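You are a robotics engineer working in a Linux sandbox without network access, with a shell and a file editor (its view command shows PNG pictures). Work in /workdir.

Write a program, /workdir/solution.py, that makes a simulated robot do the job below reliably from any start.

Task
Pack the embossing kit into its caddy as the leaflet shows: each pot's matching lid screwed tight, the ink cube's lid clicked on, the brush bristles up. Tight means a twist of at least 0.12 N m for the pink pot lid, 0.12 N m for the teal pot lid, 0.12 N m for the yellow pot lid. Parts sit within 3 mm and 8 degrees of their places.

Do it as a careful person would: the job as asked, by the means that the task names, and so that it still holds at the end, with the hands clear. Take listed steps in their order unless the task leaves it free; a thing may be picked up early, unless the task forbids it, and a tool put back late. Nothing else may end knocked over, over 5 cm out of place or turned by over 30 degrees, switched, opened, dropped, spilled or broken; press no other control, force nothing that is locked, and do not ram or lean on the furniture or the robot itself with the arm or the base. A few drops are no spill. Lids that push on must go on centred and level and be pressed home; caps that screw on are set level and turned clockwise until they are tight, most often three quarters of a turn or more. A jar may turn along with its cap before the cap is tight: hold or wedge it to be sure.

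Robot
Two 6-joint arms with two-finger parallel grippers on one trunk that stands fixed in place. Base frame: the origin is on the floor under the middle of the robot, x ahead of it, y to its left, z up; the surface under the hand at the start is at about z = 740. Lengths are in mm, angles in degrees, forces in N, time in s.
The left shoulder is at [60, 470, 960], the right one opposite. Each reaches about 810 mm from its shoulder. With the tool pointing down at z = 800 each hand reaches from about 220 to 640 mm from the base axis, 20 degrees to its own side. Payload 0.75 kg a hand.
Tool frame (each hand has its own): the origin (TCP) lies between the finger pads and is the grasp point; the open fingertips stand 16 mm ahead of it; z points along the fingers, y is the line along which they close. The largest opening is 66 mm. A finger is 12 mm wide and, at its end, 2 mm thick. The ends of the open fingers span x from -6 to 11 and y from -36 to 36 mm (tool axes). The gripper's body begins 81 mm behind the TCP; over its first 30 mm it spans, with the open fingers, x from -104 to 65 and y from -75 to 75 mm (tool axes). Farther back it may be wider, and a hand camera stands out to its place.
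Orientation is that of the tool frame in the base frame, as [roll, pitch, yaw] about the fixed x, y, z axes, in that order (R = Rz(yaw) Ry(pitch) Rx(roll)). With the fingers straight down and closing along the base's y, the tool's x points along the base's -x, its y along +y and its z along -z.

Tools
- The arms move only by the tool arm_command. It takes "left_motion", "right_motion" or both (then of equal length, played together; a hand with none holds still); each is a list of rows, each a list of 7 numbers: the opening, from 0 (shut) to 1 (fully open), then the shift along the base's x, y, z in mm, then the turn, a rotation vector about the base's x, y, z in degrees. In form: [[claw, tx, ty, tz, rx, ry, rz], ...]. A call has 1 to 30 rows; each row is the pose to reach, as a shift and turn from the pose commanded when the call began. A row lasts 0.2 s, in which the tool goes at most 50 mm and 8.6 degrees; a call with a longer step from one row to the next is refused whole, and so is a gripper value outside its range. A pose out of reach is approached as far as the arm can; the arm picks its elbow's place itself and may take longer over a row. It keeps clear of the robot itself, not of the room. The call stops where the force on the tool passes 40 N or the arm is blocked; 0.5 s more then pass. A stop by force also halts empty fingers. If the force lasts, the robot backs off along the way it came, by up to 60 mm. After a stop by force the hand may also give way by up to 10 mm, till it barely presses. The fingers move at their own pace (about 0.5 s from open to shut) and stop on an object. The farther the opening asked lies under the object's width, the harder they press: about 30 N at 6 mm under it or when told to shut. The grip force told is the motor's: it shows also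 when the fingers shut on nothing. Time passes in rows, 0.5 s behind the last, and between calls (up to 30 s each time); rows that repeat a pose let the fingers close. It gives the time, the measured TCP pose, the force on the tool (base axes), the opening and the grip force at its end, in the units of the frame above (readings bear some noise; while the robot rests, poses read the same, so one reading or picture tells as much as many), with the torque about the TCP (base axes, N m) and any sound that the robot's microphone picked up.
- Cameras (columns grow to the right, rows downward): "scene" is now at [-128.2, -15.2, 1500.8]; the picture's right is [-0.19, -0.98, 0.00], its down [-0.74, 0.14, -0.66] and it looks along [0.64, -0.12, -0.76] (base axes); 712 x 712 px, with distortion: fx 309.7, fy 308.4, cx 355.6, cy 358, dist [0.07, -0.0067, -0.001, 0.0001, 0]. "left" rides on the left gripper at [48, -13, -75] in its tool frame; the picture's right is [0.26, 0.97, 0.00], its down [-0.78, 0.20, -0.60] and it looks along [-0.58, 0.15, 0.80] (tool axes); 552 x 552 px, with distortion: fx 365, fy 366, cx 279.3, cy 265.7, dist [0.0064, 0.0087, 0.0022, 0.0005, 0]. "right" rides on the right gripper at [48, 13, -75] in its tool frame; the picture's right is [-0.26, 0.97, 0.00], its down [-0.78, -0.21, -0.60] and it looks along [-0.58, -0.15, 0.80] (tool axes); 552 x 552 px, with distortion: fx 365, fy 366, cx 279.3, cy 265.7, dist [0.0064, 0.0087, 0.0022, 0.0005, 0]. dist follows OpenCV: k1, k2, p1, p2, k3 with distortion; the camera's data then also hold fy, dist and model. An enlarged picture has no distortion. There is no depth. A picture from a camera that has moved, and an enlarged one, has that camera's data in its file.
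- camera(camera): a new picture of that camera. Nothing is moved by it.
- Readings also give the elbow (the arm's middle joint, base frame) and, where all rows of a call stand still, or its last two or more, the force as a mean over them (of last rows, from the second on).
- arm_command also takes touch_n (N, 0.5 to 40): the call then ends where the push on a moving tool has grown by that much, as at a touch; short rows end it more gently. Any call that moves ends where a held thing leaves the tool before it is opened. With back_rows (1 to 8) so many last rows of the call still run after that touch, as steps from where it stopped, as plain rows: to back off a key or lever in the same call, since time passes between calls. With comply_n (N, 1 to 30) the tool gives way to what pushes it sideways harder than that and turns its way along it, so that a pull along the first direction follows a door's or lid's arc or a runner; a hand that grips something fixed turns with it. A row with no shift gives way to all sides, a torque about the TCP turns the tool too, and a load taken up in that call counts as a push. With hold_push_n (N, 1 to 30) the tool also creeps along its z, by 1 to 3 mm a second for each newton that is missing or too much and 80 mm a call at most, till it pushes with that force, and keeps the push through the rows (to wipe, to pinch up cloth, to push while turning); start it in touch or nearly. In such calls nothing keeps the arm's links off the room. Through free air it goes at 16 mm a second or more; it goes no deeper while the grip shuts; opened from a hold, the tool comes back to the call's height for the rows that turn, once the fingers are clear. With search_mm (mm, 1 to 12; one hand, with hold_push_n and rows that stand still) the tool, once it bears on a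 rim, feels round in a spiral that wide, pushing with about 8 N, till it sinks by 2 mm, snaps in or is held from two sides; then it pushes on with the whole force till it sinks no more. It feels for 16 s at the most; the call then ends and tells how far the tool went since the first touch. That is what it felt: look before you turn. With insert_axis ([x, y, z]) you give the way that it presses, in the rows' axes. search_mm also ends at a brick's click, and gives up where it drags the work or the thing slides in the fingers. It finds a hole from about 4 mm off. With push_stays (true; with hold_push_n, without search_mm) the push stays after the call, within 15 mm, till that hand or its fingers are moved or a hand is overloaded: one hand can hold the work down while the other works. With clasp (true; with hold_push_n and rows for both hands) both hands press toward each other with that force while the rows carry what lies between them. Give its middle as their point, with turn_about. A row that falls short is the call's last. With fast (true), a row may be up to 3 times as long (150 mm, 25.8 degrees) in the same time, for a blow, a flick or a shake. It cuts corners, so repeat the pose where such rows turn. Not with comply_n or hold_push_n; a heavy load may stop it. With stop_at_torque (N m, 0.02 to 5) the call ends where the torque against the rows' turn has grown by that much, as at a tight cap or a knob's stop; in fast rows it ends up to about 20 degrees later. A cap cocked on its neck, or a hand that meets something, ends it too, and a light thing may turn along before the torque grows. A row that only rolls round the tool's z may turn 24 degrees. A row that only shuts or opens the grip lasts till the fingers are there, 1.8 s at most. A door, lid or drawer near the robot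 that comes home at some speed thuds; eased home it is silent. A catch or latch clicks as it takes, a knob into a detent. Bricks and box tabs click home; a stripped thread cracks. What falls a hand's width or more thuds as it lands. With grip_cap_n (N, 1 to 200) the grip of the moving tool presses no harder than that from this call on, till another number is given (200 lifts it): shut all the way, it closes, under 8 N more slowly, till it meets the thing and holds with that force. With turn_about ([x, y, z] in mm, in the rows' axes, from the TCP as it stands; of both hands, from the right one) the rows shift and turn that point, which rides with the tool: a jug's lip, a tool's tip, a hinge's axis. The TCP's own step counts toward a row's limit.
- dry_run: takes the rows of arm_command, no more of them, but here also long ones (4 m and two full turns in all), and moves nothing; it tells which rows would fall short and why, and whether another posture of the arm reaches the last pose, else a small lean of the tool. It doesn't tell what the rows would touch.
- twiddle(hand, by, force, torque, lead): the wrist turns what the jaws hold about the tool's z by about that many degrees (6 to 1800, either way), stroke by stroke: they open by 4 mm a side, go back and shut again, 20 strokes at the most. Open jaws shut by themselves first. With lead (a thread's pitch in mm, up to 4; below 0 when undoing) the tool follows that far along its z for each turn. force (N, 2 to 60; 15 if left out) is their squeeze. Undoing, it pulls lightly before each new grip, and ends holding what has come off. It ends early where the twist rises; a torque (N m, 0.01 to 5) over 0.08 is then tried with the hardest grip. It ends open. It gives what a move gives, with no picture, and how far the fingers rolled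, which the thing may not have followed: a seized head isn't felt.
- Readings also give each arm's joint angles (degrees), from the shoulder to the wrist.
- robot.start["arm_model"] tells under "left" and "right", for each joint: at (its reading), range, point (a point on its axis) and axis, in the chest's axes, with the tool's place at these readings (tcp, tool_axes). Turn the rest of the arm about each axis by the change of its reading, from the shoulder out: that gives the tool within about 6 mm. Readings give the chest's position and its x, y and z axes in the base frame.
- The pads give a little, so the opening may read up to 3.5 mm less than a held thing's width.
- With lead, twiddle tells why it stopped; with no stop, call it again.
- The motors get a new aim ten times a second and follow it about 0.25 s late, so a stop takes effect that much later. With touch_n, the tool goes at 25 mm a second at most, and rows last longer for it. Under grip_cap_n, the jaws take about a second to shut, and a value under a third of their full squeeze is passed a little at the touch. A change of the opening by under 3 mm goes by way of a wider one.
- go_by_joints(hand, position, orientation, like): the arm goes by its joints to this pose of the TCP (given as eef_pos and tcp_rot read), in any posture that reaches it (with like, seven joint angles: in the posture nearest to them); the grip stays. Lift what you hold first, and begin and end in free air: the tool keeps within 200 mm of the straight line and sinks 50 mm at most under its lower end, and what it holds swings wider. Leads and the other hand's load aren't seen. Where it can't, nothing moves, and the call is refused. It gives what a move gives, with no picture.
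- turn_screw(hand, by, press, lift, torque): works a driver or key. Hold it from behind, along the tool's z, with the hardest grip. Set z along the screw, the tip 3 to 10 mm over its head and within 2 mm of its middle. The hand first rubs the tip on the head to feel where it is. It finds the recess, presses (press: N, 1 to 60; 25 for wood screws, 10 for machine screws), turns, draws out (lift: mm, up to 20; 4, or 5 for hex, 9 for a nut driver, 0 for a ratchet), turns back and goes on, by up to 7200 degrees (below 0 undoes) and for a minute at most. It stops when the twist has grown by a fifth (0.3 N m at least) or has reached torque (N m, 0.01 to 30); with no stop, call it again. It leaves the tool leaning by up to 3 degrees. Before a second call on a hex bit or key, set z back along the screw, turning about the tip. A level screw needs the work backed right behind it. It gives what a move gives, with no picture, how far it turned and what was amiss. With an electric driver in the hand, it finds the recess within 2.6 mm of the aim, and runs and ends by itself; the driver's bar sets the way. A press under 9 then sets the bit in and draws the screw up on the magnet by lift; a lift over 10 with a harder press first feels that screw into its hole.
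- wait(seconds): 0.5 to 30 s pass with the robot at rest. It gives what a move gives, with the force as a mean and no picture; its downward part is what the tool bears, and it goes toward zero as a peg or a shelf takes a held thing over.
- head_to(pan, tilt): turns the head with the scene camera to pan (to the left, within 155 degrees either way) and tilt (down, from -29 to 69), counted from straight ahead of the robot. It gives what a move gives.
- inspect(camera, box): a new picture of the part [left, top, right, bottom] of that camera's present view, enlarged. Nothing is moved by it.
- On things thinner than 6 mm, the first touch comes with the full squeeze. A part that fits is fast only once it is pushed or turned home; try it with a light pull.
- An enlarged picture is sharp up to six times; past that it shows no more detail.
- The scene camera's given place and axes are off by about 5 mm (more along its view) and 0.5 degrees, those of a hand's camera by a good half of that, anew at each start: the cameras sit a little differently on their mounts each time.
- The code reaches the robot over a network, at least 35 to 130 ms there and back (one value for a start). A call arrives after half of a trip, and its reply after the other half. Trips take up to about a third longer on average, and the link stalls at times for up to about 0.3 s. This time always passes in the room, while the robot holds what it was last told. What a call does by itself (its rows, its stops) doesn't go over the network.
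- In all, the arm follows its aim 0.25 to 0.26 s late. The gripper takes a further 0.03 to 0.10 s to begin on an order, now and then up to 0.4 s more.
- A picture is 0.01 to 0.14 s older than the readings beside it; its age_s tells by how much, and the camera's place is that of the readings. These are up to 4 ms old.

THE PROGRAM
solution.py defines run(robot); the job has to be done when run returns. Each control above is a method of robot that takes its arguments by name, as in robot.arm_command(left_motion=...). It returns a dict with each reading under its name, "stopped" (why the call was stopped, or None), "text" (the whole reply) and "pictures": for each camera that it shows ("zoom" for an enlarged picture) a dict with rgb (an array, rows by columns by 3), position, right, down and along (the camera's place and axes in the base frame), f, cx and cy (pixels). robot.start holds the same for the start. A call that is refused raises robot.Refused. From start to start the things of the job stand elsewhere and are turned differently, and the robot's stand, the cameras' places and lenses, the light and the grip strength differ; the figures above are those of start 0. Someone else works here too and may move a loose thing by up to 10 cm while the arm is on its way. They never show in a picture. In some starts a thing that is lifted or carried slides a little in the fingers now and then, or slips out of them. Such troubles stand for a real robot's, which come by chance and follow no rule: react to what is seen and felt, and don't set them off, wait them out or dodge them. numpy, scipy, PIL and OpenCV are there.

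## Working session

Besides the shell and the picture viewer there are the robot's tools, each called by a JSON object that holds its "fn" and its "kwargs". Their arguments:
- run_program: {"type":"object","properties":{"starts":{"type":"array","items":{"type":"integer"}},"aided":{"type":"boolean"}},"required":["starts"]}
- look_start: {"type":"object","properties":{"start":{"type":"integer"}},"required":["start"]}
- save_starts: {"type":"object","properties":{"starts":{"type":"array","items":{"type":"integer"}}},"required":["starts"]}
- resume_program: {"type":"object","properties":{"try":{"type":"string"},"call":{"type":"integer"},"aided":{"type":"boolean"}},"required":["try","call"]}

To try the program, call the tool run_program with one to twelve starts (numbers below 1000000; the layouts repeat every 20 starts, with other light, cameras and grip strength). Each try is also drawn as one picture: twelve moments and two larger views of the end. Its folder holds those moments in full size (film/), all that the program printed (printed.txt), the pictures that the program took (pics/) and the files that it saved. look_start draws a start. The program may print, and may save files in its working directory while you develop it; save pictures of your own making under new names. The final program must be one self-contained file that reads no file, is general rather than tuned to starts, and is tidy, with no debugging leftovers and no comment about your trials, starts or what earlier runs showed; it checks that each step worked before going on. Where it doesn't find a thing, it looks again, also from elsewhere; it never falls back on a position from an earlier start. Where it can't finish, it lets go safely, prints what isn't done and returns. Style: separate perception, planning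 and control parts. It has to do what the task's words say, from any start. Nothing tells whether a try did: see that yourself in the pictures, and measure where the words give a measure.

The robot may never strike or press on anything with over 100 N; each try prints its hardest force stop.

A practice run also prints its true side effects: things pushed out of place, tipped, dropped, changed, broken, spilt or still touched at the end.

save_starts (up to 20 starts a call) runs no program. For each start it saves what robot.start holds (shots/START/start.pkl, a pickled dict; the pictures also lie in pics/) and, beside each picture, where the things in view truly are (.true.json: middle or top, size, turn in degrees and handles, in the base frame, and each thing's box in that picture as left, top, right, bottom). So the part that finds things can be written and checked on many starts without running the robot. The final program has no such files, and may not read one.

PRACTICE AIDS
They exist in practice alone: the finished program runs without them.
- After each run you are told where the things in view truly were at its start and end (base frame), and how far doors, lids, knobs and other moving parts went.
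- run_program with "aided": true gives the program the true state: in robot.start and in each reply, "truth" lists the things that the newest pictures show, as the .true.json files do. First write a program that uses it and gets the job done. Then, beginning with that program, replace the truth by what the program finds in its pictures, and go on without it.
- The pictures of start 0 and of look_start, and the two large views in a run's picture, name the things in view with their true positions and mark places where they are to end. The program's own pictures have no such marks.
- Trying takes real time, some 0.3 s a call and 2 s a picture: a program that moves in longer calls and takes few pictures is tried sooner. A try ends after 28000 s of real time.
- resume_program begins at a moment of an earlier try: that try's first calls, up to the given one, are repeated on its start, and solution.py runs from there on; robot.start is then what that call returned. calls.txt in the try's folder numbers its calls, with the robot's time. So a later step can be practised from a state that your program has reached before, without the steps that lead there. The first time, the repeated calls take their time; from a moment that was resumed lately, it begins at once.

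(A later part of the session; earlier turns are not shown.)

```bash
cd /workdir && cat src/a_base.py src/b_kin.py src/c_shapes.py
```

```text
"""Pack the embossing kit into its caddy."""
import copy
import itertools

import numpy as np
import cv2
from scipy.spatial.transform import Rotation

X, Y, Z = np.eye(3)
COMPASS = np.array([[np.cos(angle), np.sin(angle)] for angle in np.arange(16) * np.pi / 8])


def unit(v):
    v = np.asarray(v, float)
    return v / (np.linalg.norm(v, axis=-1, keepdims=True) + 1e-12)


def turn(vector):
    """Rotation matrix of a rotation vector in degrees."""
    return cv2.Rodrigues(np.radians(np.asarray(vector, float)))[0]


def turn_of(matrix):
    return Rotation.from_matrix(matrix[:3, :3]).as_rotvec(degrees=True)


def pose(position=(0, 0, 0), rotation=np.eye(3)):
    result = np.eye(4)
    result[:3, :3], result[:3, 3] = rotation, position
    return result


def inverse(frame):
    return pose(-frame[:3, :3].T @ frame[:3, 3], frame[:3, :3].T)


def apply(frame, points):
    return np.asarray(points, float) @ frame[:3, :3].T + frame[:3, 3]


def nudged(frame, step):
    """The frame shifted by step[:3] and turned about its own origin by step[3:], in outer axes."""
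    step = np.r_[step, np.zeros(6 - len(step))]
    return pose(frame[:3, 3] + step[:3], turn(step[3:]) @ frame[:3, :3])


def step_between(start, goal):
    """The step for which nudged(start, step) is the goal."""
    return np.r_[goal[:3, 3] - start[:3, 3], turn_of(goal[:3, :3] @ start[:3, :3].T)]


def line(start, goal, pace):
    """Evenly spaced frames that lead from the start to the goal."""
    step = step_between(start, goal)
    count = int(max(np.linalg.norm(step[:3]) / pace, np.linalg.norm(step[3:]) / 5)) + 1
    return [nudged(start, step * (i + 1) / count) for i in range(count)]


def lean(frame):
    """The angle between a frame's z axis and the vertical."""
    return np.degrees(np.arccos(np.clip(frame[2, 2], -1, 1)))


# ---------------------------------------------------------------- kinematics

FLANGE = np.array([[0.0, 0, 1], [0, 1, 0], [-1, 0, 0]])     # tool axes when the arm points straight ahead
TURNING_JOINTS = [0, 1, 3, 4, 5, 6]


class Chain:
    """An arm with a spherical wrist. Angles count the same way round for both arms."""

    def __init__(self, model, chest):
        points = np.array(model["point"]) + chest
        self.shoulder = points[1]
        upper = points[3] - points[1]
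        self.upper = np.linalg.norm(upper)
        self.fore = np.linalg.norm(points[5] - points[3])
        self.hand = np.linalg.norm(np.array(model["tcp"]) + chest - points[5])
        outward = np.cross(model["axis"][1], Z)
        self.crook = np.degrees(np.arctan2(upper @ outward, upper[2])) - model["at"][1]
        self.limits = np.array(model["range"])[TURNING_JOINTS]

    def links(self, q):
        """The joints' axes, a point on each, and the tool's pose."""
        rotation, axes = np.eye(3), []
        for axis, angle in zip((Z, Y, Y, X, Y, X), q - np.array([0, 0, 90, 0, 0, 0])):
            axes.append(rotation @ axis)
            rotation = rotation @ turn(axis * angle)
        elbow = self.shoulder + turn(axes[1] * (q[1] + self.crook)) @ Z * self.upper
        wrist = elbow + axes[3] * self.fore
        points = [self.shoulder, self.shoulder, elbow, wrist, wrist, wrist]
        return np.array(axes), np.array(points), pose(wrist + axes[5] * self.hand, rotation @ FLANGE)

    def forward(self, q):
        return self.links(q)[2]

    def stretch(self, frame):
        """The distance from shoulder to wrist for a tool pose."""
        return np.linalg.norm(frame[:3, 3] - frame[:3, 2] * self.hand - self.shoulder)

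    def solve(self, frame):
        """Joint angles for a tool pose, with the elbow up and the wrist bent down."""
        x, y, z = frame[:3, 3] - frame[:3, 2] * self.hand - self.shoulder
        span = np.clip(self.stretch(frame), 50, self.upper + self.fore - 0.2)
        at_shoulder = np.arccos((self.upper ** 2 + span ** 2 - self.fore ** 2) / (2 * self.upper * span))
        at_wrist = np.arccos((self.fore ** 2 + span ** 2 - self.upper ** 2) / (2 * self.fore * span))
        rise = np.arctan2(z, np.hypot(x, y))
        waist, lift, pitch = np.degrees([np.arctan2(y, x), np.pi / 2 - rise - at_shoulder, at_wrist - rise])
        lift -= self.crook
        rest = (turn(Z * waist) @ turn(Y * pitch)).T @ frame[:3, :3] @ FLANGE.T
        wrist = [np.arctan2(rest[1, 0], -rest[2, 0]), np.arccos(np.clip(rest[0, 0], -1, 1)),
                 np.arctan2(rest[0, 1], rest[0, 2])]
        return np.r_[waist, lift, pitch - lift + 90, np.degrees(wrist)]

    def slopes(self, q, point):
        """Shift of a point of the tool and turn of the tool per degree of each joint."""
        axes, points, tool = self.links(q)
        return np.r_[np.radians(np.cross(axes, apply(tool, point) - points)).T, axes.T]


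def pose_read(reply, side):
    rotation = Rotation.from_euler("xyz", reply[f"{side}_tcp_rot"], degrees=True)
    return pose(reply[f"{side}_eef_pos"], rotation.as_matrix())


def pose_of_camera(picture):
    axes = np.array([picture["right"], picture["down"], picture["along"]]).T
    return pose(picture["position"], Rotation.from_matrix(axes).as_matrix())


class ArmModel:
    """Where tool and hand camera truly are at given joint readings."""

    ERROR_SIZES = np.array([1, 0.7, 0.7, 3, 3, 4] + [3] * 3 + [3] * 3 + [0.4] * 3)

    def __init__(self, start, side):
        self.side = side
        self.chain = Chain(start["arm_model"][side], np.array(start["chest position"]))
        self.mount = inverse(pose_read(start, side)) @ pose_of_camera(start["pictures"][side])
        self.errors = np.zeros(15)      # of the joints' zeros, the shoulder's place and the camera's mount

    def tool(self, q):
        return nudged(self.chain.forward(q + self.errors[:6]), self.errors[6:9])

    def camera(self, q):
        return self.tool(q) @ nudged(self.mount, self.errors[9:])

    def joints(self, tool):
        return self.chain.solve(nudged(tool, -self.errors[6:9])) - self.errors[:6]

    def joints_for_shift(self, q, point, shift, joints, facing=None):
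        """Joint angles that shift a point of the tool with some joints only, turning the tool least."""
        q, weights = q.copy(), np.array([10, 10, 10, 1, 1, 3])
        place = apply(self.tool(q), point) + shift
        facing = self.tool(q) if facing is None else facing
        for _ in range(3):
            miss = np.r_[place - apply(self.tool(q), point), step_between(self.tool(q), facing)[3:]]
            slopes = self.chain.slopes(q + self.errors[:6], point)[:, joints]
            q[joints] += np.linalg.lstsq(slopes * weights[:, None], miss * weights, rcond=None)[0]
        return q


# ---------------------------------------------------------------- perception: what the things look like

TABLE = 740.0
OPENING = 66.0
OTHER, PINK, TEAL, YELLOW, BLACK, WHITE, GREY, BROWN, RED, WOOD, SLATE, UNSEEN = range(12)
POWDERS = {"pink": PINK, "teal": TEAL, "yellow": YELLOW}

# The mix of red, green and blue that rises at an edge of each colour; all zero stands for any change.
ANY_CHANGE, BRIGHTER = np.zeros(3), np.ones(3) / 3
RISING = {PINK: (0.6, -1, 0.4), TEAL: (-1, 0.5, 0.5), YELLOW: (-0.3, 1.3, -1), BLACK: -BRIGHTER,
          BROWN: -BRIGHTER, RED: (0.9, -1.2, 0), WOOD: (1, 0, -1), SLATE: (-1, 0, 1)}

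# How a colour that is seen (column) bears out a colour that is expected (row).
BEARS_OUT = 2 * np.eye(12) - 1
BEARS_OUT[:, UNSEEN] = BEARS_OUT[OTHER] = 0
BEARS_OUT[np.ix_([PINK, TEAL, YELLOW, BLACK, SLATE], [GREY])] = 0
BEARS_OUT[np.ix_([PINK, TEAL, YELLOW], [WHITE, BLACK])] = 0
BEARS_OUT[WHITE, GREY] = 0.7
BEARS_OUT[GREY, WHITE] = 1
BEARS_OUT[GREY, [SLATE, WOOD]] = BEARS_OUT[BROWN, [BLACK, RED]] = 0
BEARS_OUT[RED, BROWN] = 0.7


def edge(points, tangents, inward, rising, weight=1.0):
    """Rows of edge samples: place, direction, the way in which a colour mix rises, that mix, and a weight."""
    rows = np.empty((len(points), 13))
    rows[:, :3], rows[:, 3:6], rows[:, 6:9], rows[:, 9:12], rows[:, 12] = points, tangents, inward, rising, weight
    return rows


def spread_over(low, high, spacing):
    count = max(1, round((high - low) / spacing))
    return low + (np.arange(count) + 0.5) / count * (high - low)


class Solid:
    """An upright cylinder (given one width) or box (given two) between two heights."""

    def __init__(self, width, low, high, colour=OTHER, at=(0, 0), top=None, weight=1.0):
        self.round = np.isscalar(width)
        self.half = np.r_[np.broadcast_to(width, 2), high - low] / 2
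        self.centre = np.r_[at, (low + high) / 2]
        self.colour, self.top, self.weight = colour, top or colour, weight
        self.spacing = max(2.2, self.half[:2].max() / 18)
        self.corners = self.contour()
        following = np.roll(self.corners, -1, 0)
        self.rim, self.tangents = (self.corners + following) / 2, unit(following - self.corners)
        self.outward = np.cross(self.tangents, Z)

    def contour(self):
        if self.round:
            angle = spread_over(0, 2 * np.pi, self.spacing / self.half[0])
            return np.c_[np.cos(angle), np.sin(angle), 0 * angle] * self.half[0]
        corners = np.array([[1, 1, 0], [-1, 1, 0], [-1, -1, 0], [1, -1, 0], [1, 1, 0]]) * self.half
        return np.vstack([np.linspace(a, b, int(np.linalg.norm(b - a) / self.spacing) + 1, endpoint=False)
                          for a, b in zip(corners, corners[1:])])

    def distance(self, points):
        local = np.abs(points - self.centre)
        if self.round:
            local = np.stack([np.hypot(local[..., 0], local[..., 1]), local[..., 2]], -1)
        beyond = local - self.half[-local.shape[-1]:]
        return np.sqrt(np.sum(np.maximum(beyond, 0) ** 2, -1)) + np.minimum(beyond.max(-1), 0)

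    def blocks(self, points, eye, margin=0.0):
        """Which of the points it hides from the eye, when widened by a margin."""
        start, way = points - self.centre, eye - points + 1e-9
        half = self.half + [margin, margin, 0]
        near, far = np.sort([(-half - start) / way, (half - start) / way], 0)
        if self.round:
            a, b, c = (np.sum(u[:, :2] * v[:, :2], 1) for u, v in ((way, way), (start, way), (start, start)))
            root = np.sqrt(np.maximum(b * b - a * (c - half[0] ** 2), 0))
            near[:, :2], far[:, :2] = ((-b - root) / a)[:, None], ((-b + root) / a)[:, None]
        return far.min(1) > np.maximum(near.max(1), 1e-5)

    def side_faces(self, eye):
        return np.sum((eye - self.centre - self.rim) * self.outward, 1) > 0

    def top_edge(self, rising, weight):
        return edge(self.centre + self.rim + Z * self.half, self.tangents, -self.outward, rising, weight)

    def edges(self, eye):
        """Samples along its outline and creases as the eye sees them."""
        faces, rows = self.side_faces(eye), []
        side = RISING.get(self.colour, ANY_CHANGE)
        for normal, colour in ((Z, self.top), (-Z, self.colour)):
            points = self.centre + self.rim + normal * self.half
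            if (eye - points[0]) @ normal > 0:
                rows.append(edge(points, self.tangents, -self.outward, RISING.get(colour, ANY_CHANGE), self.weight))
                if colour == self.colour and self.half[2] > 1:
                    rows[-1][faces, 9:] = np.r_[ANY_CHANGE, 0.3 * self.weight]
            elif self.half[2] > 1:
                rows.append(edge(points, self.tangents, -normal, side, self.weight)[faces])
        if self.half[2] > 1:
            heights = spread_over(-self.half[2], self.half[2], self.spacing)[:, None] * Z
            rows += [edge(self.centre + corner + heights, Z, -unit(corner), side, self.weight)
                     for corner in self.corners[faces != np.roll(faces, 1)]]
        return np.vstack(rows + [np.empty((0, 13))])

    def skin(self, spacing):
        """Rows of samples of its surface: place, normal and colour."""
        contour = self.corners[:, :2].astype(np.float32)
        grid = itertools.product(*(spread_over(-half, half, spacing) for half in self.half[:2]))
        inside = [(x, y, 0) for x, y in grid if cv2.pointPolygonTest(contour, (x, y), True) > 0.6]
        rows = [np.r_[point + normal * self.half, normal, colour]
                for normal, colour in ((Z, self.top), (-Z, self.colour)) for point in inside]
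        if self.half[2] > spacing / 4:
            rows += [np.r_[self.rim[i] + z * Z, self.outward[i], self.colour]
                     for i in spread_over(0, len(self.rim), spacing / self.spacing).astype(int)
                     for z in spread_over(-self.half[2], self.half[2], spacing)]
        return np.reshape(rows, (-1, 7)) + np.r_[self.centre, np.zeros(4)]

    def cage(self):
        """Points on its two rims and round its middle."""
        return np.vstack([self.centre + self.corners + share * Z * self.half for share in (-1, 0, 1)])


class Flower(Solid):
    """The eight petals printed on the ink cube's lid."""

    def contour(self):
        angle = np.arange(64) * np.pi / 32
        radius = self.half[0] * np.tile([1, 0.96, 0.87, 0.75, 0.62, 0.75, 0.87, 0.96], 8)
        return np.c_[np.cos(angle), np.sin(angle), 0 * angle] * radius[:, None]


class Thing:
    """A thing on the table: the solids that are seen, those that are touched, and its believed pose."""

    def __init__(self, name, solids, hull=None):
        self.name, self.solids, self.hull = name, solids, hull or solids[:1]
        self.height = max(solid.centre[2] + solid.half[2] for solid in self.hull)
        for solid in {*self.solids, *self.hull}:
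            solid.centre[2] -= self.height / 2
        self.colour, self.round = solids[0].top, self.hull[0].round
        self.cage = np.vstack([solid.cage() for solid in self.hull])
        self.radius = np.linalg.norm(self.cage, axis=1).max()
        self.skins = [solid.skin(1.5 * solids[0].spacing) for solid in solids]
        self.frame = self.spread = None

    def distance(self, points):
        local = apply(inverse(self.frame), points)
        return np.min([solid.distance(local) for solid in self.hull], 0)

    def blocks(self, points, eye):
        local, eye = apply(inverse(self.frame), points + Z), apply(inverse(self.frame), eye)
        return np.any([solid.blocks(local, eye, 1.5) for solid in self.solids], 0)

    def unhidden(self, groups, eye):
        """Of each solid's samples, those that the thing's other solids leave in view."""
        for solid, rows in zip(self.solids, groups):
            for other in self.solids:
                if other is not solid:
                    rows = rows[~other.blocks(rows[:, :3], eye)]
            yield rows

    def edges(self, eye):
        rows = np.vstack([*self.unhidden([solid.edges(eye) for solid in self.solids], eye)])
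        return rows[rows[:, 12] > 0]

    def skin(self, eye):
        facing = [rows[np.sum((eye - rows[:, :3]) * rows[:, 3:6], 1) > 0] for rows in self.skins]
        return np.vstack([*self.unhidden(facing, eye)])

    def attitudes(self):
        """The ways in which it may be found turned."""
        return [turn(Z * yaw) for yaw in range(0, 180, 10)]


class Leaflet(Thing):
    LEAN = 63

    def __init__(self):
        super().__init__("leaflet", [Solid((297, 420), 0, 1.5, WHITE)])

    def attitudes(self):
        return [turn(Z * yaw) @ turn(-Y * self.LEAN) for yaw in range(-40, 41, 10)]


class Caddy(Thing):
    FLOOR = -4.0
    WELLS = {PINK: (-70, 31), TEAL: (0, 31), YELLOW: (70, 31)}
    POCKET, BRUSH_HOLE = (-36, -33), (70, -33)

    def __init__(self):
        super().__init__("caddy", [Solid((216, 130), 0, 22, WOOD, weight=0.7),
                                   Solid((56.4, 30.4), 22, 22.5, WHITE, (24, -35.05), weight=0.7)])
        holes = [(41.5, at) for at in self.WELLS.values()]
        holes += [(np.full(2, 41.6), self.POCKET), (14.6, self.BRUSH_HOLE)]
        self.throats = [Solid(width, self.FLOOR, 9.7, at=at) for width, at in holes]
        self.mouths = [Solid(width + 0.8, 10.9, 11, at=at) for width, at in holes]
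        self.spots = [Solid(31.6, self.FLOOR, self.FLOOR + 0.6, colour, at) for colour, at in self.WELLS.items()]

    def edges(self, eye):
        rows = [super().edges(eye)]
        rows += [hole.top_edge(-BRIGHTER, 0.4)[~hole.side_faces(eye)] for hole in self.throats]
        rows += [hole.top_edge(-BRIGHTER, 0.4)[hole.side_faces(eye)] for hole in self.mouths]
        for spot, mouth in zip(self.spots, self.mouths):
            ring = spot.top_edge(RISING[spot.colour], 1)
            rows.append(ring[mouth.blocks(ring[:, :3], eye, -2)])
        return np.vstack(rows)

    def attitudes(self):
        return [turn(Z * yaw) for yaw in range(0, 360, 15)]


class Part(Thing):
    """A part of the kit. It belongs with its foot at a place of the caddy, perhaps on top of another part."""

    def __init__(self, name, solids, hull, place, grip_height, bite, under=None):
        super().__init__(name, solids, hull)
        self.place, self.under = np.array(place) + Z * self.height / 2, under
        self.grip = Z * (grip_height - self.height / 2)         # where the part is held
        self.pinch = np.array([2.5, 0, FINGERTIP - bite])       # where the tool holds it
        self.width = 2 * min(self.hull, key=lambda solid: solid.distance(self.grip)).half[1]
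        self.yaws = range(0, 360, 15 if self.round else 90)     # turns that leave it looking the same

    def attitudes(self):
        flat = [0] if self.round else range(0, 90, 15)
        return ([turn(Z * yaw) @ turn(Y * tip) for yaw in flat for tip in (0, 180)]
                + [turn(Z * yaw) @ turn(Y * 90) for yaw in range(0, 360, 15)])


def make_pot(name, colour):
    solids = [Solid(36.6, 2.5, 37, colour, weight=0.5), Solid(32, 37, 45, colour, weight=0),
              Solid(36, 47.6, 47.9, GREY, weight=0.6), Solid(26.8, 47.9, 48, colour, weight=1.5)]
    return Part(f"{name} pot", solids, [Solid(40, 0, 38), Solid(36, 38, 48)],
                (*Caddy.WELLS[colour], Caddy.FLOOR), 25, 7.4)


def make_lid(name, pot):
    return Part(f"{name} lid", [Solid(42.6, 0, 12, pot.colour)], None,
                (*Caddy.WELLS[pot.colour], Caddy.FLOOR + 39), 5.5, 4.4, pot)


def make_cube():
    solids = [Solid((39.6, 39.6), 0, 20, BLACK), Solid((36, 36), 20, 25, BLACK),
              Solid((32, 32), 25, 29, WHITE, weight=1.5)]
    return Part("ink cube", solids, solids, (*Caddy.POCKET, Caddy.FLOOR), 16, 4.4)


def make_cube_lid(cube):
    solids = [Solid((41, 41), 0, 12, WHITE), Flower(30, 12, 12.1, BLACK)]
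    return Part("ink cube lid", solids, None, (*Caddy.POCKET, Caddy.FLOOR + 22), 5.5, 4.4, cube)


def make_brush():
    solids = [Solid(13, 0, 60, BROWN), Solid(14, 60, 76, GREY, weight=0.5), Solid(18, 76, 99, weight=0)]
    return Part("brush", solids, solids, (*Caddy.BRUSH_HOLE, Caddy.FLOOR), 70, 4.4)


FINGERTIP = 15.4


def finger_corners(gap, side, length=35.4):
    """The corners of a finger's wedge in the tool frame: four at the tip, four farther back."""
    tip = np.array([[-1.6, 0, FINGERTIP], [8.4, 0, FINGERTIP], [8.4, 1.2, FINGERTIP], [-1.6, 1.2, FINGERTIP]])
    root = np.array([[-13.8, 3.2, -20], [12, 3.2, -20], [15.7, 15.9, -20], [-13.8, 15.9, -20]])
    return (np.vstack([tip, tip + (root - tip) * length / 35.4]) + Y * gap / 2) * [1, side, 1]


def finger_edges(gap, eye):
    """Samples along the outlines of both fingers."""
    faces = [(0, 1, 2, 3), (0, 1, 5, 4), (1, 2, 6, 5), (2, 3, 7, 6), (3, 0, 4, 7)]
    rows = []
    for side in (1, -1):
        corners, seen = finger_corners(gap, side), {}
        for face in faces:
            a, b, c, d = corners[list(face)]
            normal, middle = np.cross(c - a, d - b), (a + b + c + d) / 4
            seen[face] = (normal @ (middle - corners.mean(0))) * (normal @ (eye - middle)) > 0
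        for one, other in itertools.combinations(faces, 2):
            if set(one) & set(other) and seen[one] != seen[other]:
                a, b = corners[list(set(one) & set(other))]
                shares = spread_over(0.05, 0.95, 1.5 / np.linalg.norm(b - a))[:, None]
                rows.append(edge(a + shares * (b - a), unit(b - a), unit(corners.mean(0) - (a + b) / 2), -BRIGHTER))
    return np.vstack(rows)
```

```bash
cd /workdir && cat src/d_views.py src/e_eyes.py
```

```text
# ---------------------------------------------------------------- perception: fitting things to pictures

BOARD_RGB = np.array([136, 150, 152])


class View:
    """A picture with its lens, its colours balanced, and the believed pose of its camera."""

    def __init__(self, picture, frame, gain=1.0):
        self.rgb = cv2.GaussianBlur((picture["rgb"] * gain).astype(np.float32), (0, 0), 0.8)
        self.focal = np.array([picture["f"], picture.get("fy", picture["f"])])
        self.centre = np.array([picture["cx"], picture["cy"]])
        self.dist = picture.get("dist")
        self.frame = frame
        self.colours = self.name_colours()

    @property
    def eye(self):
        return self.frame[:3, 3]

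    def name_colours(self):
        hue, vivid, bright = cv2.split(cv2.cvtColor(self.rgb, cv2.COLOR_RGB2HSV))
        rules = [(bright < 0.5, UNSEEN),
                 ((hue > 295) & (hue < 356) & (vivid > 0.22) & (bright > 50), PINK),
                 ((hue > 160) & (hue < 205) & (vivid > 0.3) & (bright > 28), TEAL),
                 ((hue > 35) & (hue < 70) & (vivid > np.interp(hue, [35, 42, 50], [0.68, 0.46, 0.3]))
                  & (bright > 50), YELLOW),
                 ((hue < 24) & (vivid > 0.33) & (bright > 115), RED),
                 (((hue > 350) | (hue < 25)) & (vivid > 0.33) & (bright > 30), BROWN),
                 ((bright < 50) | (bright < 75) & (vivid < 0.25), BLACK),
                 ((hue < 55) & (vivid > 0.22), WOOD),
                 ((hue > 120) & (hue < 240) & (vivid > 0.04) & (bright < 185), SLATE),
                 ((vivid < 0.22) & (bright > 170), WHITE),
                 (vivid < 0.22, GREY)]
        return np.select(*zip(*rules), OTHER).astype(np.uint8)

    def pixels(self, points):
        local = apply(inverse(self.frame), points)
        xy = np.clip(local[..., :2] / np.maximum(local[..., 2:], 1.0), -9, 9)
        if self.dist is not None:
            x, y = xy[..., 0], xy[..., 1]
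            k1, k2, p1, p2, k3 = self.dist
            r2 = np.minimum(x * x + y * y, 3.0)
            radial = 1 + r2 * (k1 + r2 * (k2 + r2 * k3))
            xy = np.stack([x * radial + 2 * p1 * x * y + p2 * (r2 + 2 * x * x),
                           y * radial + 2 * p2 * x * y + p1 * (r2 + 2 * y * y)], -1)
        return xy * self.focal + self.centre

    def scale(self, point):
        """Pixels per millimetre at a point."""
        return self.focal[0] / max(apply(inverse(self.frame), point)[2], 30)

    def moved(self, frame, shift, plane):
        """The frame moved in a plane (two columns) so that its picture shifts by so many pixels."""
        slopes = self.pixels(frame[:3, 3] + plane.T) - self.pixels(frame[:3, 3])
        return nudged(frame, plane @ np.linalg.lstsq(slopes.T, shift, rcond=None)[0])

    def rgb_at(self, pixels):
        return cv2.remap(self.rgb, pixels.astype(np.float32), None, cv2.INTER_LINEAR, borderMode=cv2.BORDER_REPLICATE)

    def colours_at(self, pixels):
        return cv2.remap(self.colours, pixels.astype(np.float32), None, cv2.INTER_NEAREST, borderValue=UNSEEN)

    def without(self, clouds, margin=1):
        """The same view with whatever lies within these clouds of points left out."""
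        view = copy.copy(self)
        view.colours = self.colours.copy()
        for points in clouds:
            outline = cv2.convexHull(self.pixels(points).astype(np.int32))
            cv2.fillConvexPoly(view.colours, outline, UNSEEN)
            cv2.polylines(view.colours, [outline], True, UNSEEN, int(2 * margin))
        return view


def spread_of(shift, turn_angle):
    """Covariance of a pose from standard deviations along and about the three axes."""
    return np.diag(np.r_[np.broadcast_to(shift, 3), np.broadcast_to(turn_angle, 3)].astype(float) ** 2)


def spread_along(step):
    step = np.r_[step, np.zeros(6 - len(step))]
    return np.outer(step, step)


def fuse(frame, spread, other, other_spread):
    """Two estimates of a pose made into one."""
    trust = spread @ np.linalg.inv(spread + other_spread)
    return nudged(frame, trust @ step_between(frame, other)), spread - trust @ spread


def edge_pixels(view, frame, edges):
    """Where the samples fall in the picture, and their inward normals there."""
    at = view.pixels(apply(frame, edges[:, :3]))
    along = view.pixels(apply(frame, edges[:, :3] + 0.2 * edges[:, 3:6])) - at
    inward = view.pixels(apply(frame, edges[:, :3] + 0.2 * edges[:, 6:9])) - at
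    normal = unit(np.c_[-along[:, 1], along[:, 0]])
    return at, normal * np.sign(np.sum(normal * inward, 1))[:, None]


def edge_contrast(view, edges, at, normal, reach):
    """Relative rise of each sample's colour mix across the given pixels (samples x places x 2)."""
    inner, outer = at + reach * normal[:, None], at - reach * normal[:, None]
    a, b = view.rgb_at(inner), view.rgb_at(outer)
    rise = np.where(edges[:, 9:12].any(1)[:, None], np.maximum(np.einsum("nkc,nc->nk", a - b, edges[:, 9:12]), 0),
                    np.sqrt(np.einsum("nkc,nkc->nk", a - b, a - b) / 3))
    seen = (view.colours_at(inner) != UNSEEN) & (view.colours_at(outer) != UNSEEN)
    return seen * rise / ((a + b) @ BRIGHTER / 2 + 25), seen


def shifts_within(radius, stride):
    ticks = np.arange(-int(radius / stride), int(radius / stride) + 1) * stride
    return np.stack(np.meshgrid(ticks, ticks), -1).reshape(-1, 2)


def match_edges(view, frame, edges, radius, stride):
    """The frame shifted across the picture to where its edges match best, with the score first."""
    at, normal = edge_pixels(view, frame, edges)
    shifts = shifts_within(radius, stride)
    rise, seen = edge_contrast(view, edges, at[:, None] + shifts, normal, stride * 0.9)
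    score = edges[:, 12] @ (rise ** 2 / (rise ** 2 + 0.2 ** 2) - 0.25 * seen)
    return score.max(), view.moved(frame, shifts[np.argmax(score)], view.frame[:3, :2])


def edge_equations(view, frame, edges, width):
    """Per sample: how a step of the pose moves it, how far the picture's edge lies from it, and how sure that is."""
    at, normal = edge_pixels(view, frame, edges)
    offsets = np.linspace(-2.5, 2.5, 21) * width
    rise, seen = edge_contrast(view, edges, at[:, None] + offsets[:, None] * normal[:, None], normal,
                               max(1.0, width / 3))
    pull = rise ** 4 * np.exp(-0.5 * (offsets / width) ** 2)
    miss = pull @ offsets / (pull.sum(1) + 1e-12)
    peak = pull.max(1) ** 0.5
    visible = seen[:, 6:15].all(1)
    sure = peak / (peak + 0.04 ** 2) * visible / (1 + (miss / (0.7 * width)) ** 4)
    points = apply(frame, edges[:, :3])
    slopes = np.sum((view.pixels(points[:, None] + 0.1 * np.eye(3)) - at[:, None]) * normal[:, None], 2) / 0.1
    return np.c_[slopes, np.radians(np.cross(points - frame[:3, 3], slopes))], miss, sure, visible


class Fit:
    """A pose fitted to a picture: its covariance and the share of the expected edges that were found."""

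    def __init__(self, frame, spread=None, support=0.0):
        self.frame, self.spread, self.support = frame, spread, support
        self.likeness = self.shown = 0.0

    @property
    def quality(self):
        return (self.support + self.likeness) / 2 * min(1.0, 0.5 + self.shown)


def fit_edges(view, outline, frame, freedom, width):
    """Move an outline onto the picture's edges, searching ever more narrowly."""
    start, restraint = frame, np.linalg.inv(freedom)
    for width in [*np.geomspace(max(width, 2), 2, 2 + int(np.log2(max(width, 2)))), 2]:
        edges = outline(frame)
        if len(edges) < 12:
            return Fit(frame)
        for _ in range(4):
            slopes, miss, sure, visible = edge_equations(view, frame, edges, width)
            weight = sure * edges[:, 12] / width ** 2
            information = slopes.T @ (slopes * weight[:, None]) + restraint
            push = slopes.T @ (weight * miss) + restraint @ step_between(frame, start)
            frame = nudged(frame, np.linalg.solve(information, push))
    spread = np.linalg.inv(information) + spread_of(0.2, 0.15)
    return Fit(frame, spread, (sure > 0.5) @ edges[:, 12] / (visible @ edges[:, 12] + 2))


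def colour_match(view, thing, frame, skin, shifts):
    """Per shift, how well the picture's colours bear out the thing (-1 to 1), and the share that is in view."""
    points = apply(frame, skin[:, :3])
    weight = np.sum(unit(view.eye - points) * (skin[:, 3:6] @ frame[:3, :3].T), 1) * (skin[:, 6] != OTHER)
    weight /= weight.sum() + 1e-9
    seen = view.colours_at(view.pixels(points)[:, None] + shifts)
    outline = view.pixels(apply(frame, thing.cage))
    around = outline[np.argmax(outline @ COMPASS.T, 0)] + COMPASS * view.scale(frame[:3, 3]) * (1 + thing.radius / 10)
    around = np.vstack([around, (around + np.roll(around, 1, 0)) / 2])
    spill = np.mean(view.colours_at(around[:, None] + shifts) == thing.colour, 0)
    return weight @ BEARS_OUT[skin[:, 6:].astype(int), seen] - 0.7 * spill, weight @ (seen != UNSEEN)


def in_view(view, frame, rows, others):
    """The rows whose points are not hidden behind other things."""
    way = unit(view.eye - frame[:3, 3])
    reach = np.linalg.norm(rows[:, :3], axis=1).max(initial=0)
    for other in others:
        if np.linalg.norm(np.cross(other.frame[:3, 3] - frame[:3, 3], way)) < reach + other.radius:
            rows = rows[~other.blocks(apply(frame, rows[:, :3]), view.eye)]
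    return rows


def fit_thing(view, thing, frame, others, leeway, freedom=spread_of(12, 12)):
    """Fit a thing that lies within some millimetres of a pose, and judge the fit."""
    def outline(at):
        return in_view(view, at, thing.edges(apply(inverse(at), view.eye)), others)

    radius, edges = leeway * view.scale(frame[:3, 3]), outline(frame)
    if len(edges) < 12:
        return Fit(frame)
    frame = match_edges(view, frame, edges, radius, max(2.0, radius / 10))[1]
    fit = fit_edges(view, outline, frame, freedom, min(radius / 2, 12))
    whole = thing.skin(apply(inverse(fit.frame), view.eye))
    skin = in_view(view, fit.frame, whole, others)
    if fit.spread is None or len(skin) < 5:
        return Fit(frame)
    match, shown = colour_match(view, thing, fit.frame, skin, np.zeros((1, 2)))
    fit.likeness, fit.shown = match[0] / max(shown[0], 0.1), shown[0] * len(skin) / len(whole)
    fit.spread += spread_along((fit.frame[:3, 3] - view.eye) * 0.2 / thing.radius) + spread_of(0, 15 / thing.radius)
    return fit


def likely_poses(view, thing, level, count=6):
    """The poses anywhere on the table at which the picture's colours suit the thing best."""
    cell = min(1.5 * thing.radius, 130)
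    spots = np.array([*itertools.product(np.arange(200, 850, cell), np.arange(-800, 650, cell), [level])])
    found = []
    for spot in spots:
        middle = spot + Z * thing.height / 2
        shifts = shifts_within(0.6, 0.075) * cell * view.scale(middle)
        if np.mean(view.colours_at(view.pixels(middle) + shifts[None]) == thing.colour) < 0.02:
            continue
        for attitude in thing.attitudes():
            frame = pose(spot - Z * (thing.cage @ attitude[2]).min(), attitude)
            skin = thing.skin(apply(inverse(frame), view.eye))
            match = colour_match(view, thing, frame, skin[::1 + len(skin) // 200], shifts)[0]
            found.append((match.max(), frame, shifts[np.argmax(match)]))
    found.sort(key=lambda entry: -entry[0])
    poses = []
    for match, frame, shift in found[:60]:
        frame = view.moved(frame, shift, np.eye(3)[:, :2])
        if match > -0.2 and all(np.linalg.norm(step_between(frame, other)) > 25 for other in poses):
            poses.append(frame)
    return poses[:count]


# ---------------------------------------------------------------- perception: the table and what is on it

class World:
    """What is believed to be where."""

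    def __init__(self):
        self.platform = Thing("robot's platform", [Solid((430, 1250), 0, 95)])
        self.platform.frame = pose([-35, 0, TABLE + 47.5])
        self.board = Thing("board", [Solid((300, 720), 0, 9, WOOD, top=SLATE)])
        self.leaflet, self.caddy = Leaflet(), Caddy()
        basket = [Solid((280, 200), 0, 50, WHITE), Solid(140, 50, 80, TEAL, weight=0)]
        self.basket = Thing("basket", basket, basket)
        self.stand = Thing("brush stand", [Solid((48, 48), 0, 22, RED)])
        self.pots = [make_pot(name, colour) for name, colour in POWDERS.items()]
        self.lids = [make_lid(name, pot) for name, pot in zip(POWDERS, self.pots)]
        self.cube, self.brush = make_cube(), make_brush()
        self.cube_lid = make_cube_lid(self.cube)
        self.parts = [*self.pots, *self.lids, self.cube, self.cube_lid, self.brush]
        self.things = [self.platform, self.board, self.leaflet, self.basket, self.caddy, self.stand, *self.parts]

    def besides(self, *things):
        return [thing for thing in self.things if thing not in things and thing.frame is not None]

    def distance(self, points, *ignored):
        """From each point to the table or the nearest thing on it, up to a hand's width."""
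        flat = np.reshape(points, (-1, 3))
        nearest = np.minimum(flat[:, 2] - TABLE, 80)
        for thing in self.besides(*ignored):
            near = np.sum((flat - thing.frame[:3, 3]) ** 2, 1) < (thing.radius + 80) ** 2
            nearest[near] = np.minimum(nearest[near], thing.distance(flat[near]))
        return nearest.reshape(np.shape(points)[:-1])

    def place_of(self, part):
        return self.caddy.frame @ pose(part.place)

    def offset(self, part):
        """How far a part is from its place: sideways, upward, and in degrees."""
        local = inverse(self.place_of(part)) @ part.frame
        angle = lean(local) if part.round else min(np.linalg.norm(turn_of(local[:3, :3] @ turn(Z * yaw)))
                                                   for yaw in part.yaws)
        return np.hypot(*local[:2, 3]), local[2, 3], angle

    def sits(self, part, sideways=2.5, upward=2.5, angle=5):
        return part.frame is not None and all(np.abs(self.offset(part)) <= (sideways, upward, angle))

    def rested(self, thing, fit):
        """A fitted pose and its covariance, given that the thing rests on something."""
        sizes, axes = np.linalg.eigh(fit.spread[:3, :3])
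        steps = np.arange(-90, 90, 0.5)
        gaps = self.distance(apply(fit.frame, thing.cage) + steps[:, None, None] * axes[:, 2], thing).min(1)
        best = np.argmin(np.minimum(gaps ** 2 / 2, 12 + np.abs(gaps)) + steps ** 2 / sizes[2])
        frame = nudged(fit.frame, steps[best] * axes[:, 2])
        upmost = max([*frame[:3, :3].T, *-frame[:3, :3].T], key=lambda axis: axis[2])
        if thing.round and abs(frame[2, 2]) < 0.7:
            upmost = unit(Z - frame[2, 2] * frame[:3, 2])
        level = nudged(frame, np.r_[0, 0, 0, np.degrees(np.cross(upmost, Z))])
        foot = apply(level, thing.cage)[:, 2].min()
        floor = min(TABLE + np.cumsum([0, self.board.height, self.caddy.height]), key=lambda z: abs(z - foot))
        if upmost[2] > np.cos(np.radians(4.5)) and abs(floor - foot) < 3:
            return nudged(level, axes[:, 2] / axes[2, 2] * (floor - foot)), RESTING
        return frame, spread_of(2, 3) + spread_along(5 * axes[:, 2])


RESTING = spread_of([2, 2, 0.5], [0.3, 0.3, 2])
FOUND = 0.55        # the least quality of a fit that is believed


def square_around(view, points, margin=4):
    """The square part of a picture that holds these points."""
    pixels, size = view.pixels(points), len(view.rgb)
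    low, high = np.clip([pixels.min(0) - margin, pixels.max(0) + margin], 0, size)
    side = int(np.clip((high - low).max(), size / 6, size))
    left, top = np.clip((low + high - side) / 2, 0, size - side).astype(int).tolist()
    return [left, top, left + side, top + side]


def stitched(tiles):
    """One picture from enlarged parts of the same camera's view."""
    focal = np.mean([tile["f"] for tile in tiles])
    corners = np.array([(np.array([[0], [len(tile["rgb"])]]) - [tile["cx"], tile["cy"]]) * focal / tile["f"]
                        for tile in tiles])
    centre = -corners[:, 0].min(0)
    width, height = (corners[:, 1].max(0) + centre).astype(int).tolist()
    rgb = np.zeros((height, width, 3), np.uint8)
    for tile, corner in zip(tiles, corners[:, 0]):
        cv2.warpAffine(np.ascontiguousarray(tile["rgb"]), np.c_[np.eye(2) * focal / tile["f"], corner + centre],
                       (width, height), rgb, borderMode=cv2.BORDER_TRANSPARENT)
    return dict(rgb=rgb, f=focal, cx=centre[0], cy=centre[1])


def box_corners(*ranges):
    return np.array([*itertools.product(*ranges)], float)


def balance_on_board(view, world):
    """The gains with which a picture shows the board in its usual colour."""
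    skin = world.board.skin(Z * 1000)
    pixels = view.pixels(apply(world.board.frame,
                               in_view(view, world.board.frame, skin, world.besides(world.board))[:, :3]))[None]
    seen = view.rgb_at(pixels)[view.colours_at(pixels) != UNSEEN]
    return BOARD_RGB / np.median(seen, 0) if len(seen) > 15 else None


class HeadCamera:
    """Finds and follows all things from above, while the arms are out of the way."""

    def __init__(self, robot, world):
        self.robot, self.world = robot, world
        picture = robot.start["pictures"]["scene"]
        self.wide = View(picture, pose_of_camera(picture))
        self.errors, self.gain = np.zeros(6), None

    def camera(self, _=None):
        return nudged(self.wide.frame, self.errors)

    def picture(self, *areas):
        return stitched([self.robot.inspect(camera="scene", box=square_around(self.wide, area))["pictures"]["zoom"]
                         for area in areas])

    def view(self, picture):
        return View(picture, self.camera(), self.gain).without([self.world.platform.cage + self.world.platform.frame[:3, 3]])

    def look_round(self):
        """Find the large things, in a picture of the whole table."""
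        world, picture = self.world, self.picture(box_corners((300, 850), (-750, 550), (TABLE, 800)))
        pixels = picture["rgb"].reshape(-1, 3)
        self.gain = 220 / np.median(pixels[pixels.min(1) >= np.percentile(pixels.min(1), 97)], 0)
        if self.find_level(self.view(picture), world.board):
            self.gain = self.gain * balance_on_board(self.view(picture), world)
        view = self.view(picture)
        for thing in (world.leaflet, world.basket):
            self.find_level(view, thing)
        return view

    def look_closely(self):
        """A sharp view of the board and the table round it."""
        x, y = self.world.board.frame[:2, 3]
        return self.view(self.picture(*(box_corners((x - 170, x + 260), (y + at - 175, y + at + 175), [TABLE + 20])
                                        for at in (-350, 350, 0))))

    def search(self, view, thing, freedom):
        """The best fit of a thing anywhere on the table."""
        world, others = self.world, self.world.besides(thing)
        open_view = view.without([apply(other.frame, other.cage) for other in others
                                  if other not in (world.board, world.caddy)])
        level = TABLE if thing in (world.board, world.leaflet, world.basket) else TABLE + world.board.height
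        fits = [fit_thing(view, thing, frame, others, 3 + thing.radius / 6, freedom)
                for frame in likely_poses(open_view, thing, level)]
        return max(fits, key=lambda fit: fit.quality + 0.02 * fit.frame[2, 2], default=Fit(None))

    def find(self, view, thing, guesses, freedom, least=FOUND):
        """A believable fit of a thing, where it is expected or else anywhere."""
        fits = [fit_thing(view, thing, guess, self.world.besides(thing), 6, freedom)
                for guess in guesses if guess is not None]
        if not any(fit.quality > least + 0.15 for fit in fits):
            fits.append(self.search(view, thing, freedom))
        best = max(fits, key=lambda fit: fit.quality)
        return best if best.quality > least else None

    def find_level(self, view, thing):
        fit = self.find(view, thing, [thing.frame], spread_of([20, 20, 2], [0.3, 0.3, 10]), 0.35)
        if fit:
            thing.frame = fit.frame
        return fit

    def find_resting(self, view, thing, guesses=()):
        fit = self.find(view, thing, [thing.frame, *guesses], spread_of(12, 12))
        thing.frame, thing.spread = self.world.rested(thing, fit) if fit else (None, None)
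        return fit
```

```bash
cd /workdir && cat src/h_arm.py dev.py rec.py tl.py t1.py
```

```text
# ---------------------------------------------------------------- control: one arm

STIFFNESS = np.array([43, 265, 227, 78, 37, 10.4])          # of the joints' servos, N m per radian
WRIST, SHOULDER_AND_WRIST = [3, 4, 5], [1, 3, 4, 5]


class Setback(Exception):
    """A step went wrong; the job goes on with a new look at the table."""


class Arm:
    """Moves one arm along joint paths, allowing for the lag of its soft joints."""

    def __init__(self, robot, side):
        self.robot, self.side, self.reply = robot, side, robot.start
        self.model = ArmModel(robot.start, side)
        self.opening = OPENING
        self.command = None
        self.heard = ""

    def reading(self, name):
        return np.array(self.reply[f"{self.side}_{name}"])

    @property
    def joints(self):
        return self.model.chain.solve(pose_read(self.reply, self.side))

    @property
    def tool(self):
        return self.model.tool(self.joints)

    @property
    def gap(self):
        return float(self.reading("finger_gap"))

    def lag(self, q, way):
        """By how much the command leads each joint while that moves the given way."""
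        reach = np.linalg.norm((self.model.chain.links(q)[1][3] - self.model.chain.shoulder)[:2])
        return np.where(way > 0, [0.1, -0.45, -0.1, 0.08, 0.05, 0.1],
                        [-0.1, -0.0044 * reach, -0.65, -0.08, -0.05, -0.1])

    def anchor(self):
        """Make the commanded pose known again, by commanding the present one outright."""
        self.command = self.joints + self.lag(self.joints, np.ones(6))
        goal = self.model.chain.forward(self.command)
        self.reply = self.robot.go_by_joints(
            hand=self.side, position=goal[:3, 3].tolist(), like=self.reading("joint angles").tolist(),
            orientation=Rotation.from_matrix(goal[:3, :3]).as_euler("xyz", degrees=True).tolist())

    def send(self, steps):
        rows = [[min(self.opening / OPENING, 1.0), *map(float, step)] for step in steps]
        self.reply = self.robot.arm_command(**{f"{self.side}_motion": rows})
        self.heard += " ".join(line for line in self.reply["text"].splitlines() if line.startswith("heard"))

    def play(self, commands, rest=1):
        """Command these joint angles one after the other."""
        aims = [self.model.chain.forward(self.command)]
        for command in commands:
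            step = step_between(aims[-1], self.model.chain.forward(command))
            count = int(max(np.linalg.norm(step[:3]) / 48, np.linalg.norm(step[3:]) / 8.3)) + 1
            aims += [nudged(aims[-1], step * (i + 1) / count) for i in range(count)]
        aims += aims[-1:] * rest
        for first in range(0, len(aims) - 1, 30):
            self.command = None
            self.send([step_between(aims[first], aim) for aim in aims[first + 1:first + 31]])
            if self.reply["stopped"] or "out of reach" in self.reply["text"]:
                raise Setback(self.reply["stopped"] or f"the {self.side} arm fell short")
        self.command = commands[-1]

    def follow(self, path, rest=1):
        """Move along joint angles."""
        start = last = self.joints
        lag, commands = self.command - start, []
        for q in path:
            way = q - last
            moving, wanted = np.abs(way) > 0.05, self.lag(q, way)
            lag = np.where(moving & ((np.abs(q - start) > 1.5) | ((wanted - lag) * way > 0)), wanted, lag)
            last = np.where(moving, q, last)
            commands.append(q + lag)
        self.play(commands, rest)

    def slide(self, goal, pace=12, rest=1):
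        """Move the tool in a straight line."""
        self.follow([self.model.joints(frame) for frame in line(self.tool, goal, pace)], rest)

    def glide(self, point, shift, pace, joints=SHOULDER_AND_WRIST, facing=None):
        """Shift a point of the tool a short way, leaving the joints that stick most at rest."""
        start = self.joints
        goal = self.model.joints_for_shift(start, point, shift, joints, facing)
        self.follow(np.linspace(start, goal, int(np.linalg.norm(shift) / pace) + 2)[1:])

    def home_in(self, goal, point, way=Z, tolerance=0.4):
        """Bring a point of the tool onto the line through its goal, with the wrist alone."""
        for _ in range(7):
            miss = apply(goal, point) - apply(self.tool, point)
            miss -= (miss @ way) * way
            if np.linalg.norm(miss) < tolerance:
                return
            swing = self.tool[:3, 2]
            self.glide(point, miss - way * (miss @ swing) / (way @ swing), 10, WRIST, goal)
        if np.linalg.norm(miss) > 1.5:
            raise Setback(f"the {self.side} hand does not get to its place")

    def grip(self, opening):
        self.opening = opening
        self.play([self.command], rest=4)

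    def pressing(self, command, point, force):
        """The command with which a point of the tool presses straight down by so many newtons more."""
        torque = -force * self.model.chain.slopes(command, point)[2] / 1000
        return command + np.degrees(np.degrees(torque) / STIFFNESS)


# ======== development harness (not part of the final program)
import pickle, time as _time
np.set_printoptions(precision=2,suppress=True,linewidth=200)
LOG=open('log.txt','w')
def log(*a): print(*a,file=LOG,flush=True)
class Rec:
    def __init__(s,robot):
        s.r=robot; s.start=robot.start; s.Refused=robot.Refused; s.n=0; s.truth={}; s.f=open('rec.pkl','wb'); s.clock=0; s.note('start',{},robot.start)
    def note(s,name,kw,r):
        for t in r.get('truth',[]): s.truth[t['name']]=t
        s.clock=r.get('clock',s.clock)
        d=dict(r); d['pictures']={k:dict(p,rgb=cv2.imencode('.jpg',p['rgb'][:,:,::-1],[1,97,cv2.IMWRITE_JPEG_SAMPLING_FACTOR,0x111111])[1]) for k,p in r.get('pictures',{}).items()}
        pickle.dump((name,kw,d),s.f); s.f.flush()
        extra=[l for l in r['text'].split('\n') if not l.startswith(('stops so','clock','left_','right_','chest','head','left joints','right joints'))]
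        if name in('arm_command','go_by_joints') and extra: log('   >>',s.n,extra)
    def __getattr__(s,name):
        def call(**kw):
            s.n+=1; r=getattr(s.r,name)(**kw); s.note(name,kw,r); return r
        return call
import pickle,cv2,numpy as np
def load(d):
    out=[]; f=open(f'runs/{d}/rec.pkl','rb')
    while True:
        try: n,kw,r=pickle.load(f)
        except Exception: return out
        for p in r['pictures'].values(): p['rgb']=cv2.imdecode(p['rgb'],1)[:,:,::-1]
        out.append((n,kw,r))
import glob,time,sys,pickle
for _f in sorted(glob.glob('src/*.py')): exec(compile(open(_f).read(),_f,'exec'))
from rec import load
np.set_printoptions(precision=2,suppress=True,linewidth=200)
TN={'caddy':'kit caddy','board':'embossing kit project board','leaflet':'embossing kit leaflet','basket':'shirt basket','brush stand':'brush stand','brush':'dusting brush','ink cube':'mini ink cube','ink cube lid':'ink cube lid'}
for c in POWDERS: TN[c+' pot']=c+' powder pot'; TN[c+' lid']=c+' pot lid'
def canvas(view,s=1): return cv2.resize(np.clip(view.rgb,0,255).astype('u1')[:,:,::-1].copy(),None,fx=s,fy=s,interpolation=cv2.INTER_CUBIC)
def draw(view,thing,frame,im,others=(),col=(0,255,0),s=1,r=10):
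    e=in_view(view,frame,thing.edges(apply(inverse(frame),view.eye)),others)
    for u in view.pixels(apply(frame,e[:,:3])): cv2.circle(im,tuple(((u+.5)*s*16-8).astype(int).tolist()),r,col,-1,cv2.LINE_AA,4)
PAL=np.array([[0,0,255],[180,60,230],[150,150,0],[0,220,255],[0,0,0],[255,255,255],[150,150,150],[20,40,90],[50,80,200],[110,160,200],[140,110,70],[0,80,0]],'u1')
from tl import *
ims=[]
for s in map(int,sys.argv[1:]):
    R=load(f'014_start{s}'); T={t['name']:t for n,k,r in R for t in r.get('truth',[])}
    class Rb: start=R[0][2]
    w=World(); H=HeadCamera(Rb,w); P=[r['pictures']['zoom'] for n,k,r in R if n=='inspect']
    full=[r['pictures']['scene'] for n,k,r in R if n=='camera'][0]
    H.picture=lambda *a: full
    t0=time.time(); v0=H.look_round(); print(s,'round',round(time.time()-t0,1),H.gain)
    v=H.view(stitched([P[0],P[2],P[1]]))
    f=fit_thing(v,w.board,w.board.frame,w.besides(w.board),8); print('board',f.frame[:3,3],turn_of(f.frame),f.support,f.likeness)
    t=T[TN['board']]; B=pose([*t['centre'][:2],744.5],turn(Z*(t['yaw']+90+180*(f.frame[0,0]<0)))); C=B@inverse(f.frame)
    v.frame=C@v.frame
    for th in (w.leaflet,w.basket):
        if th.frame is not None: th.frame=C@th.frame; print(th.name,th.frame[:3,3],turn_of(th.frame),T.get(TN[th.name],{}).get('centre'))
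    w.board.frame=B
    for th in [w.caddy,w.stand]+w.parts[:-1]:
        t0=time.time(); f=H.find_resting(v,th); t=T[TN[th.name]]
        if f: print(f'{th.name:13s}',th.frame[:3,3]-t['centre'],'raw z %.1f lean %.1f/%.1f/%d  sup %.2f like %.2f shown %.2f  %.1fs'%(f.frame[2,3]-t['centre'][2],lean(f.frame),lean(th.frame),t['tilt'],f.support,f.likeness,f.shown,time.time()-t0))
        else: print(th.name,'NOT FOUND')
    im=canvas(v)
    for th in w.besides(w.platform): draw(v,th,th.frame,im,w.besides(th))
    cv2.imwrite(f'v/s{s}.png',im)
```

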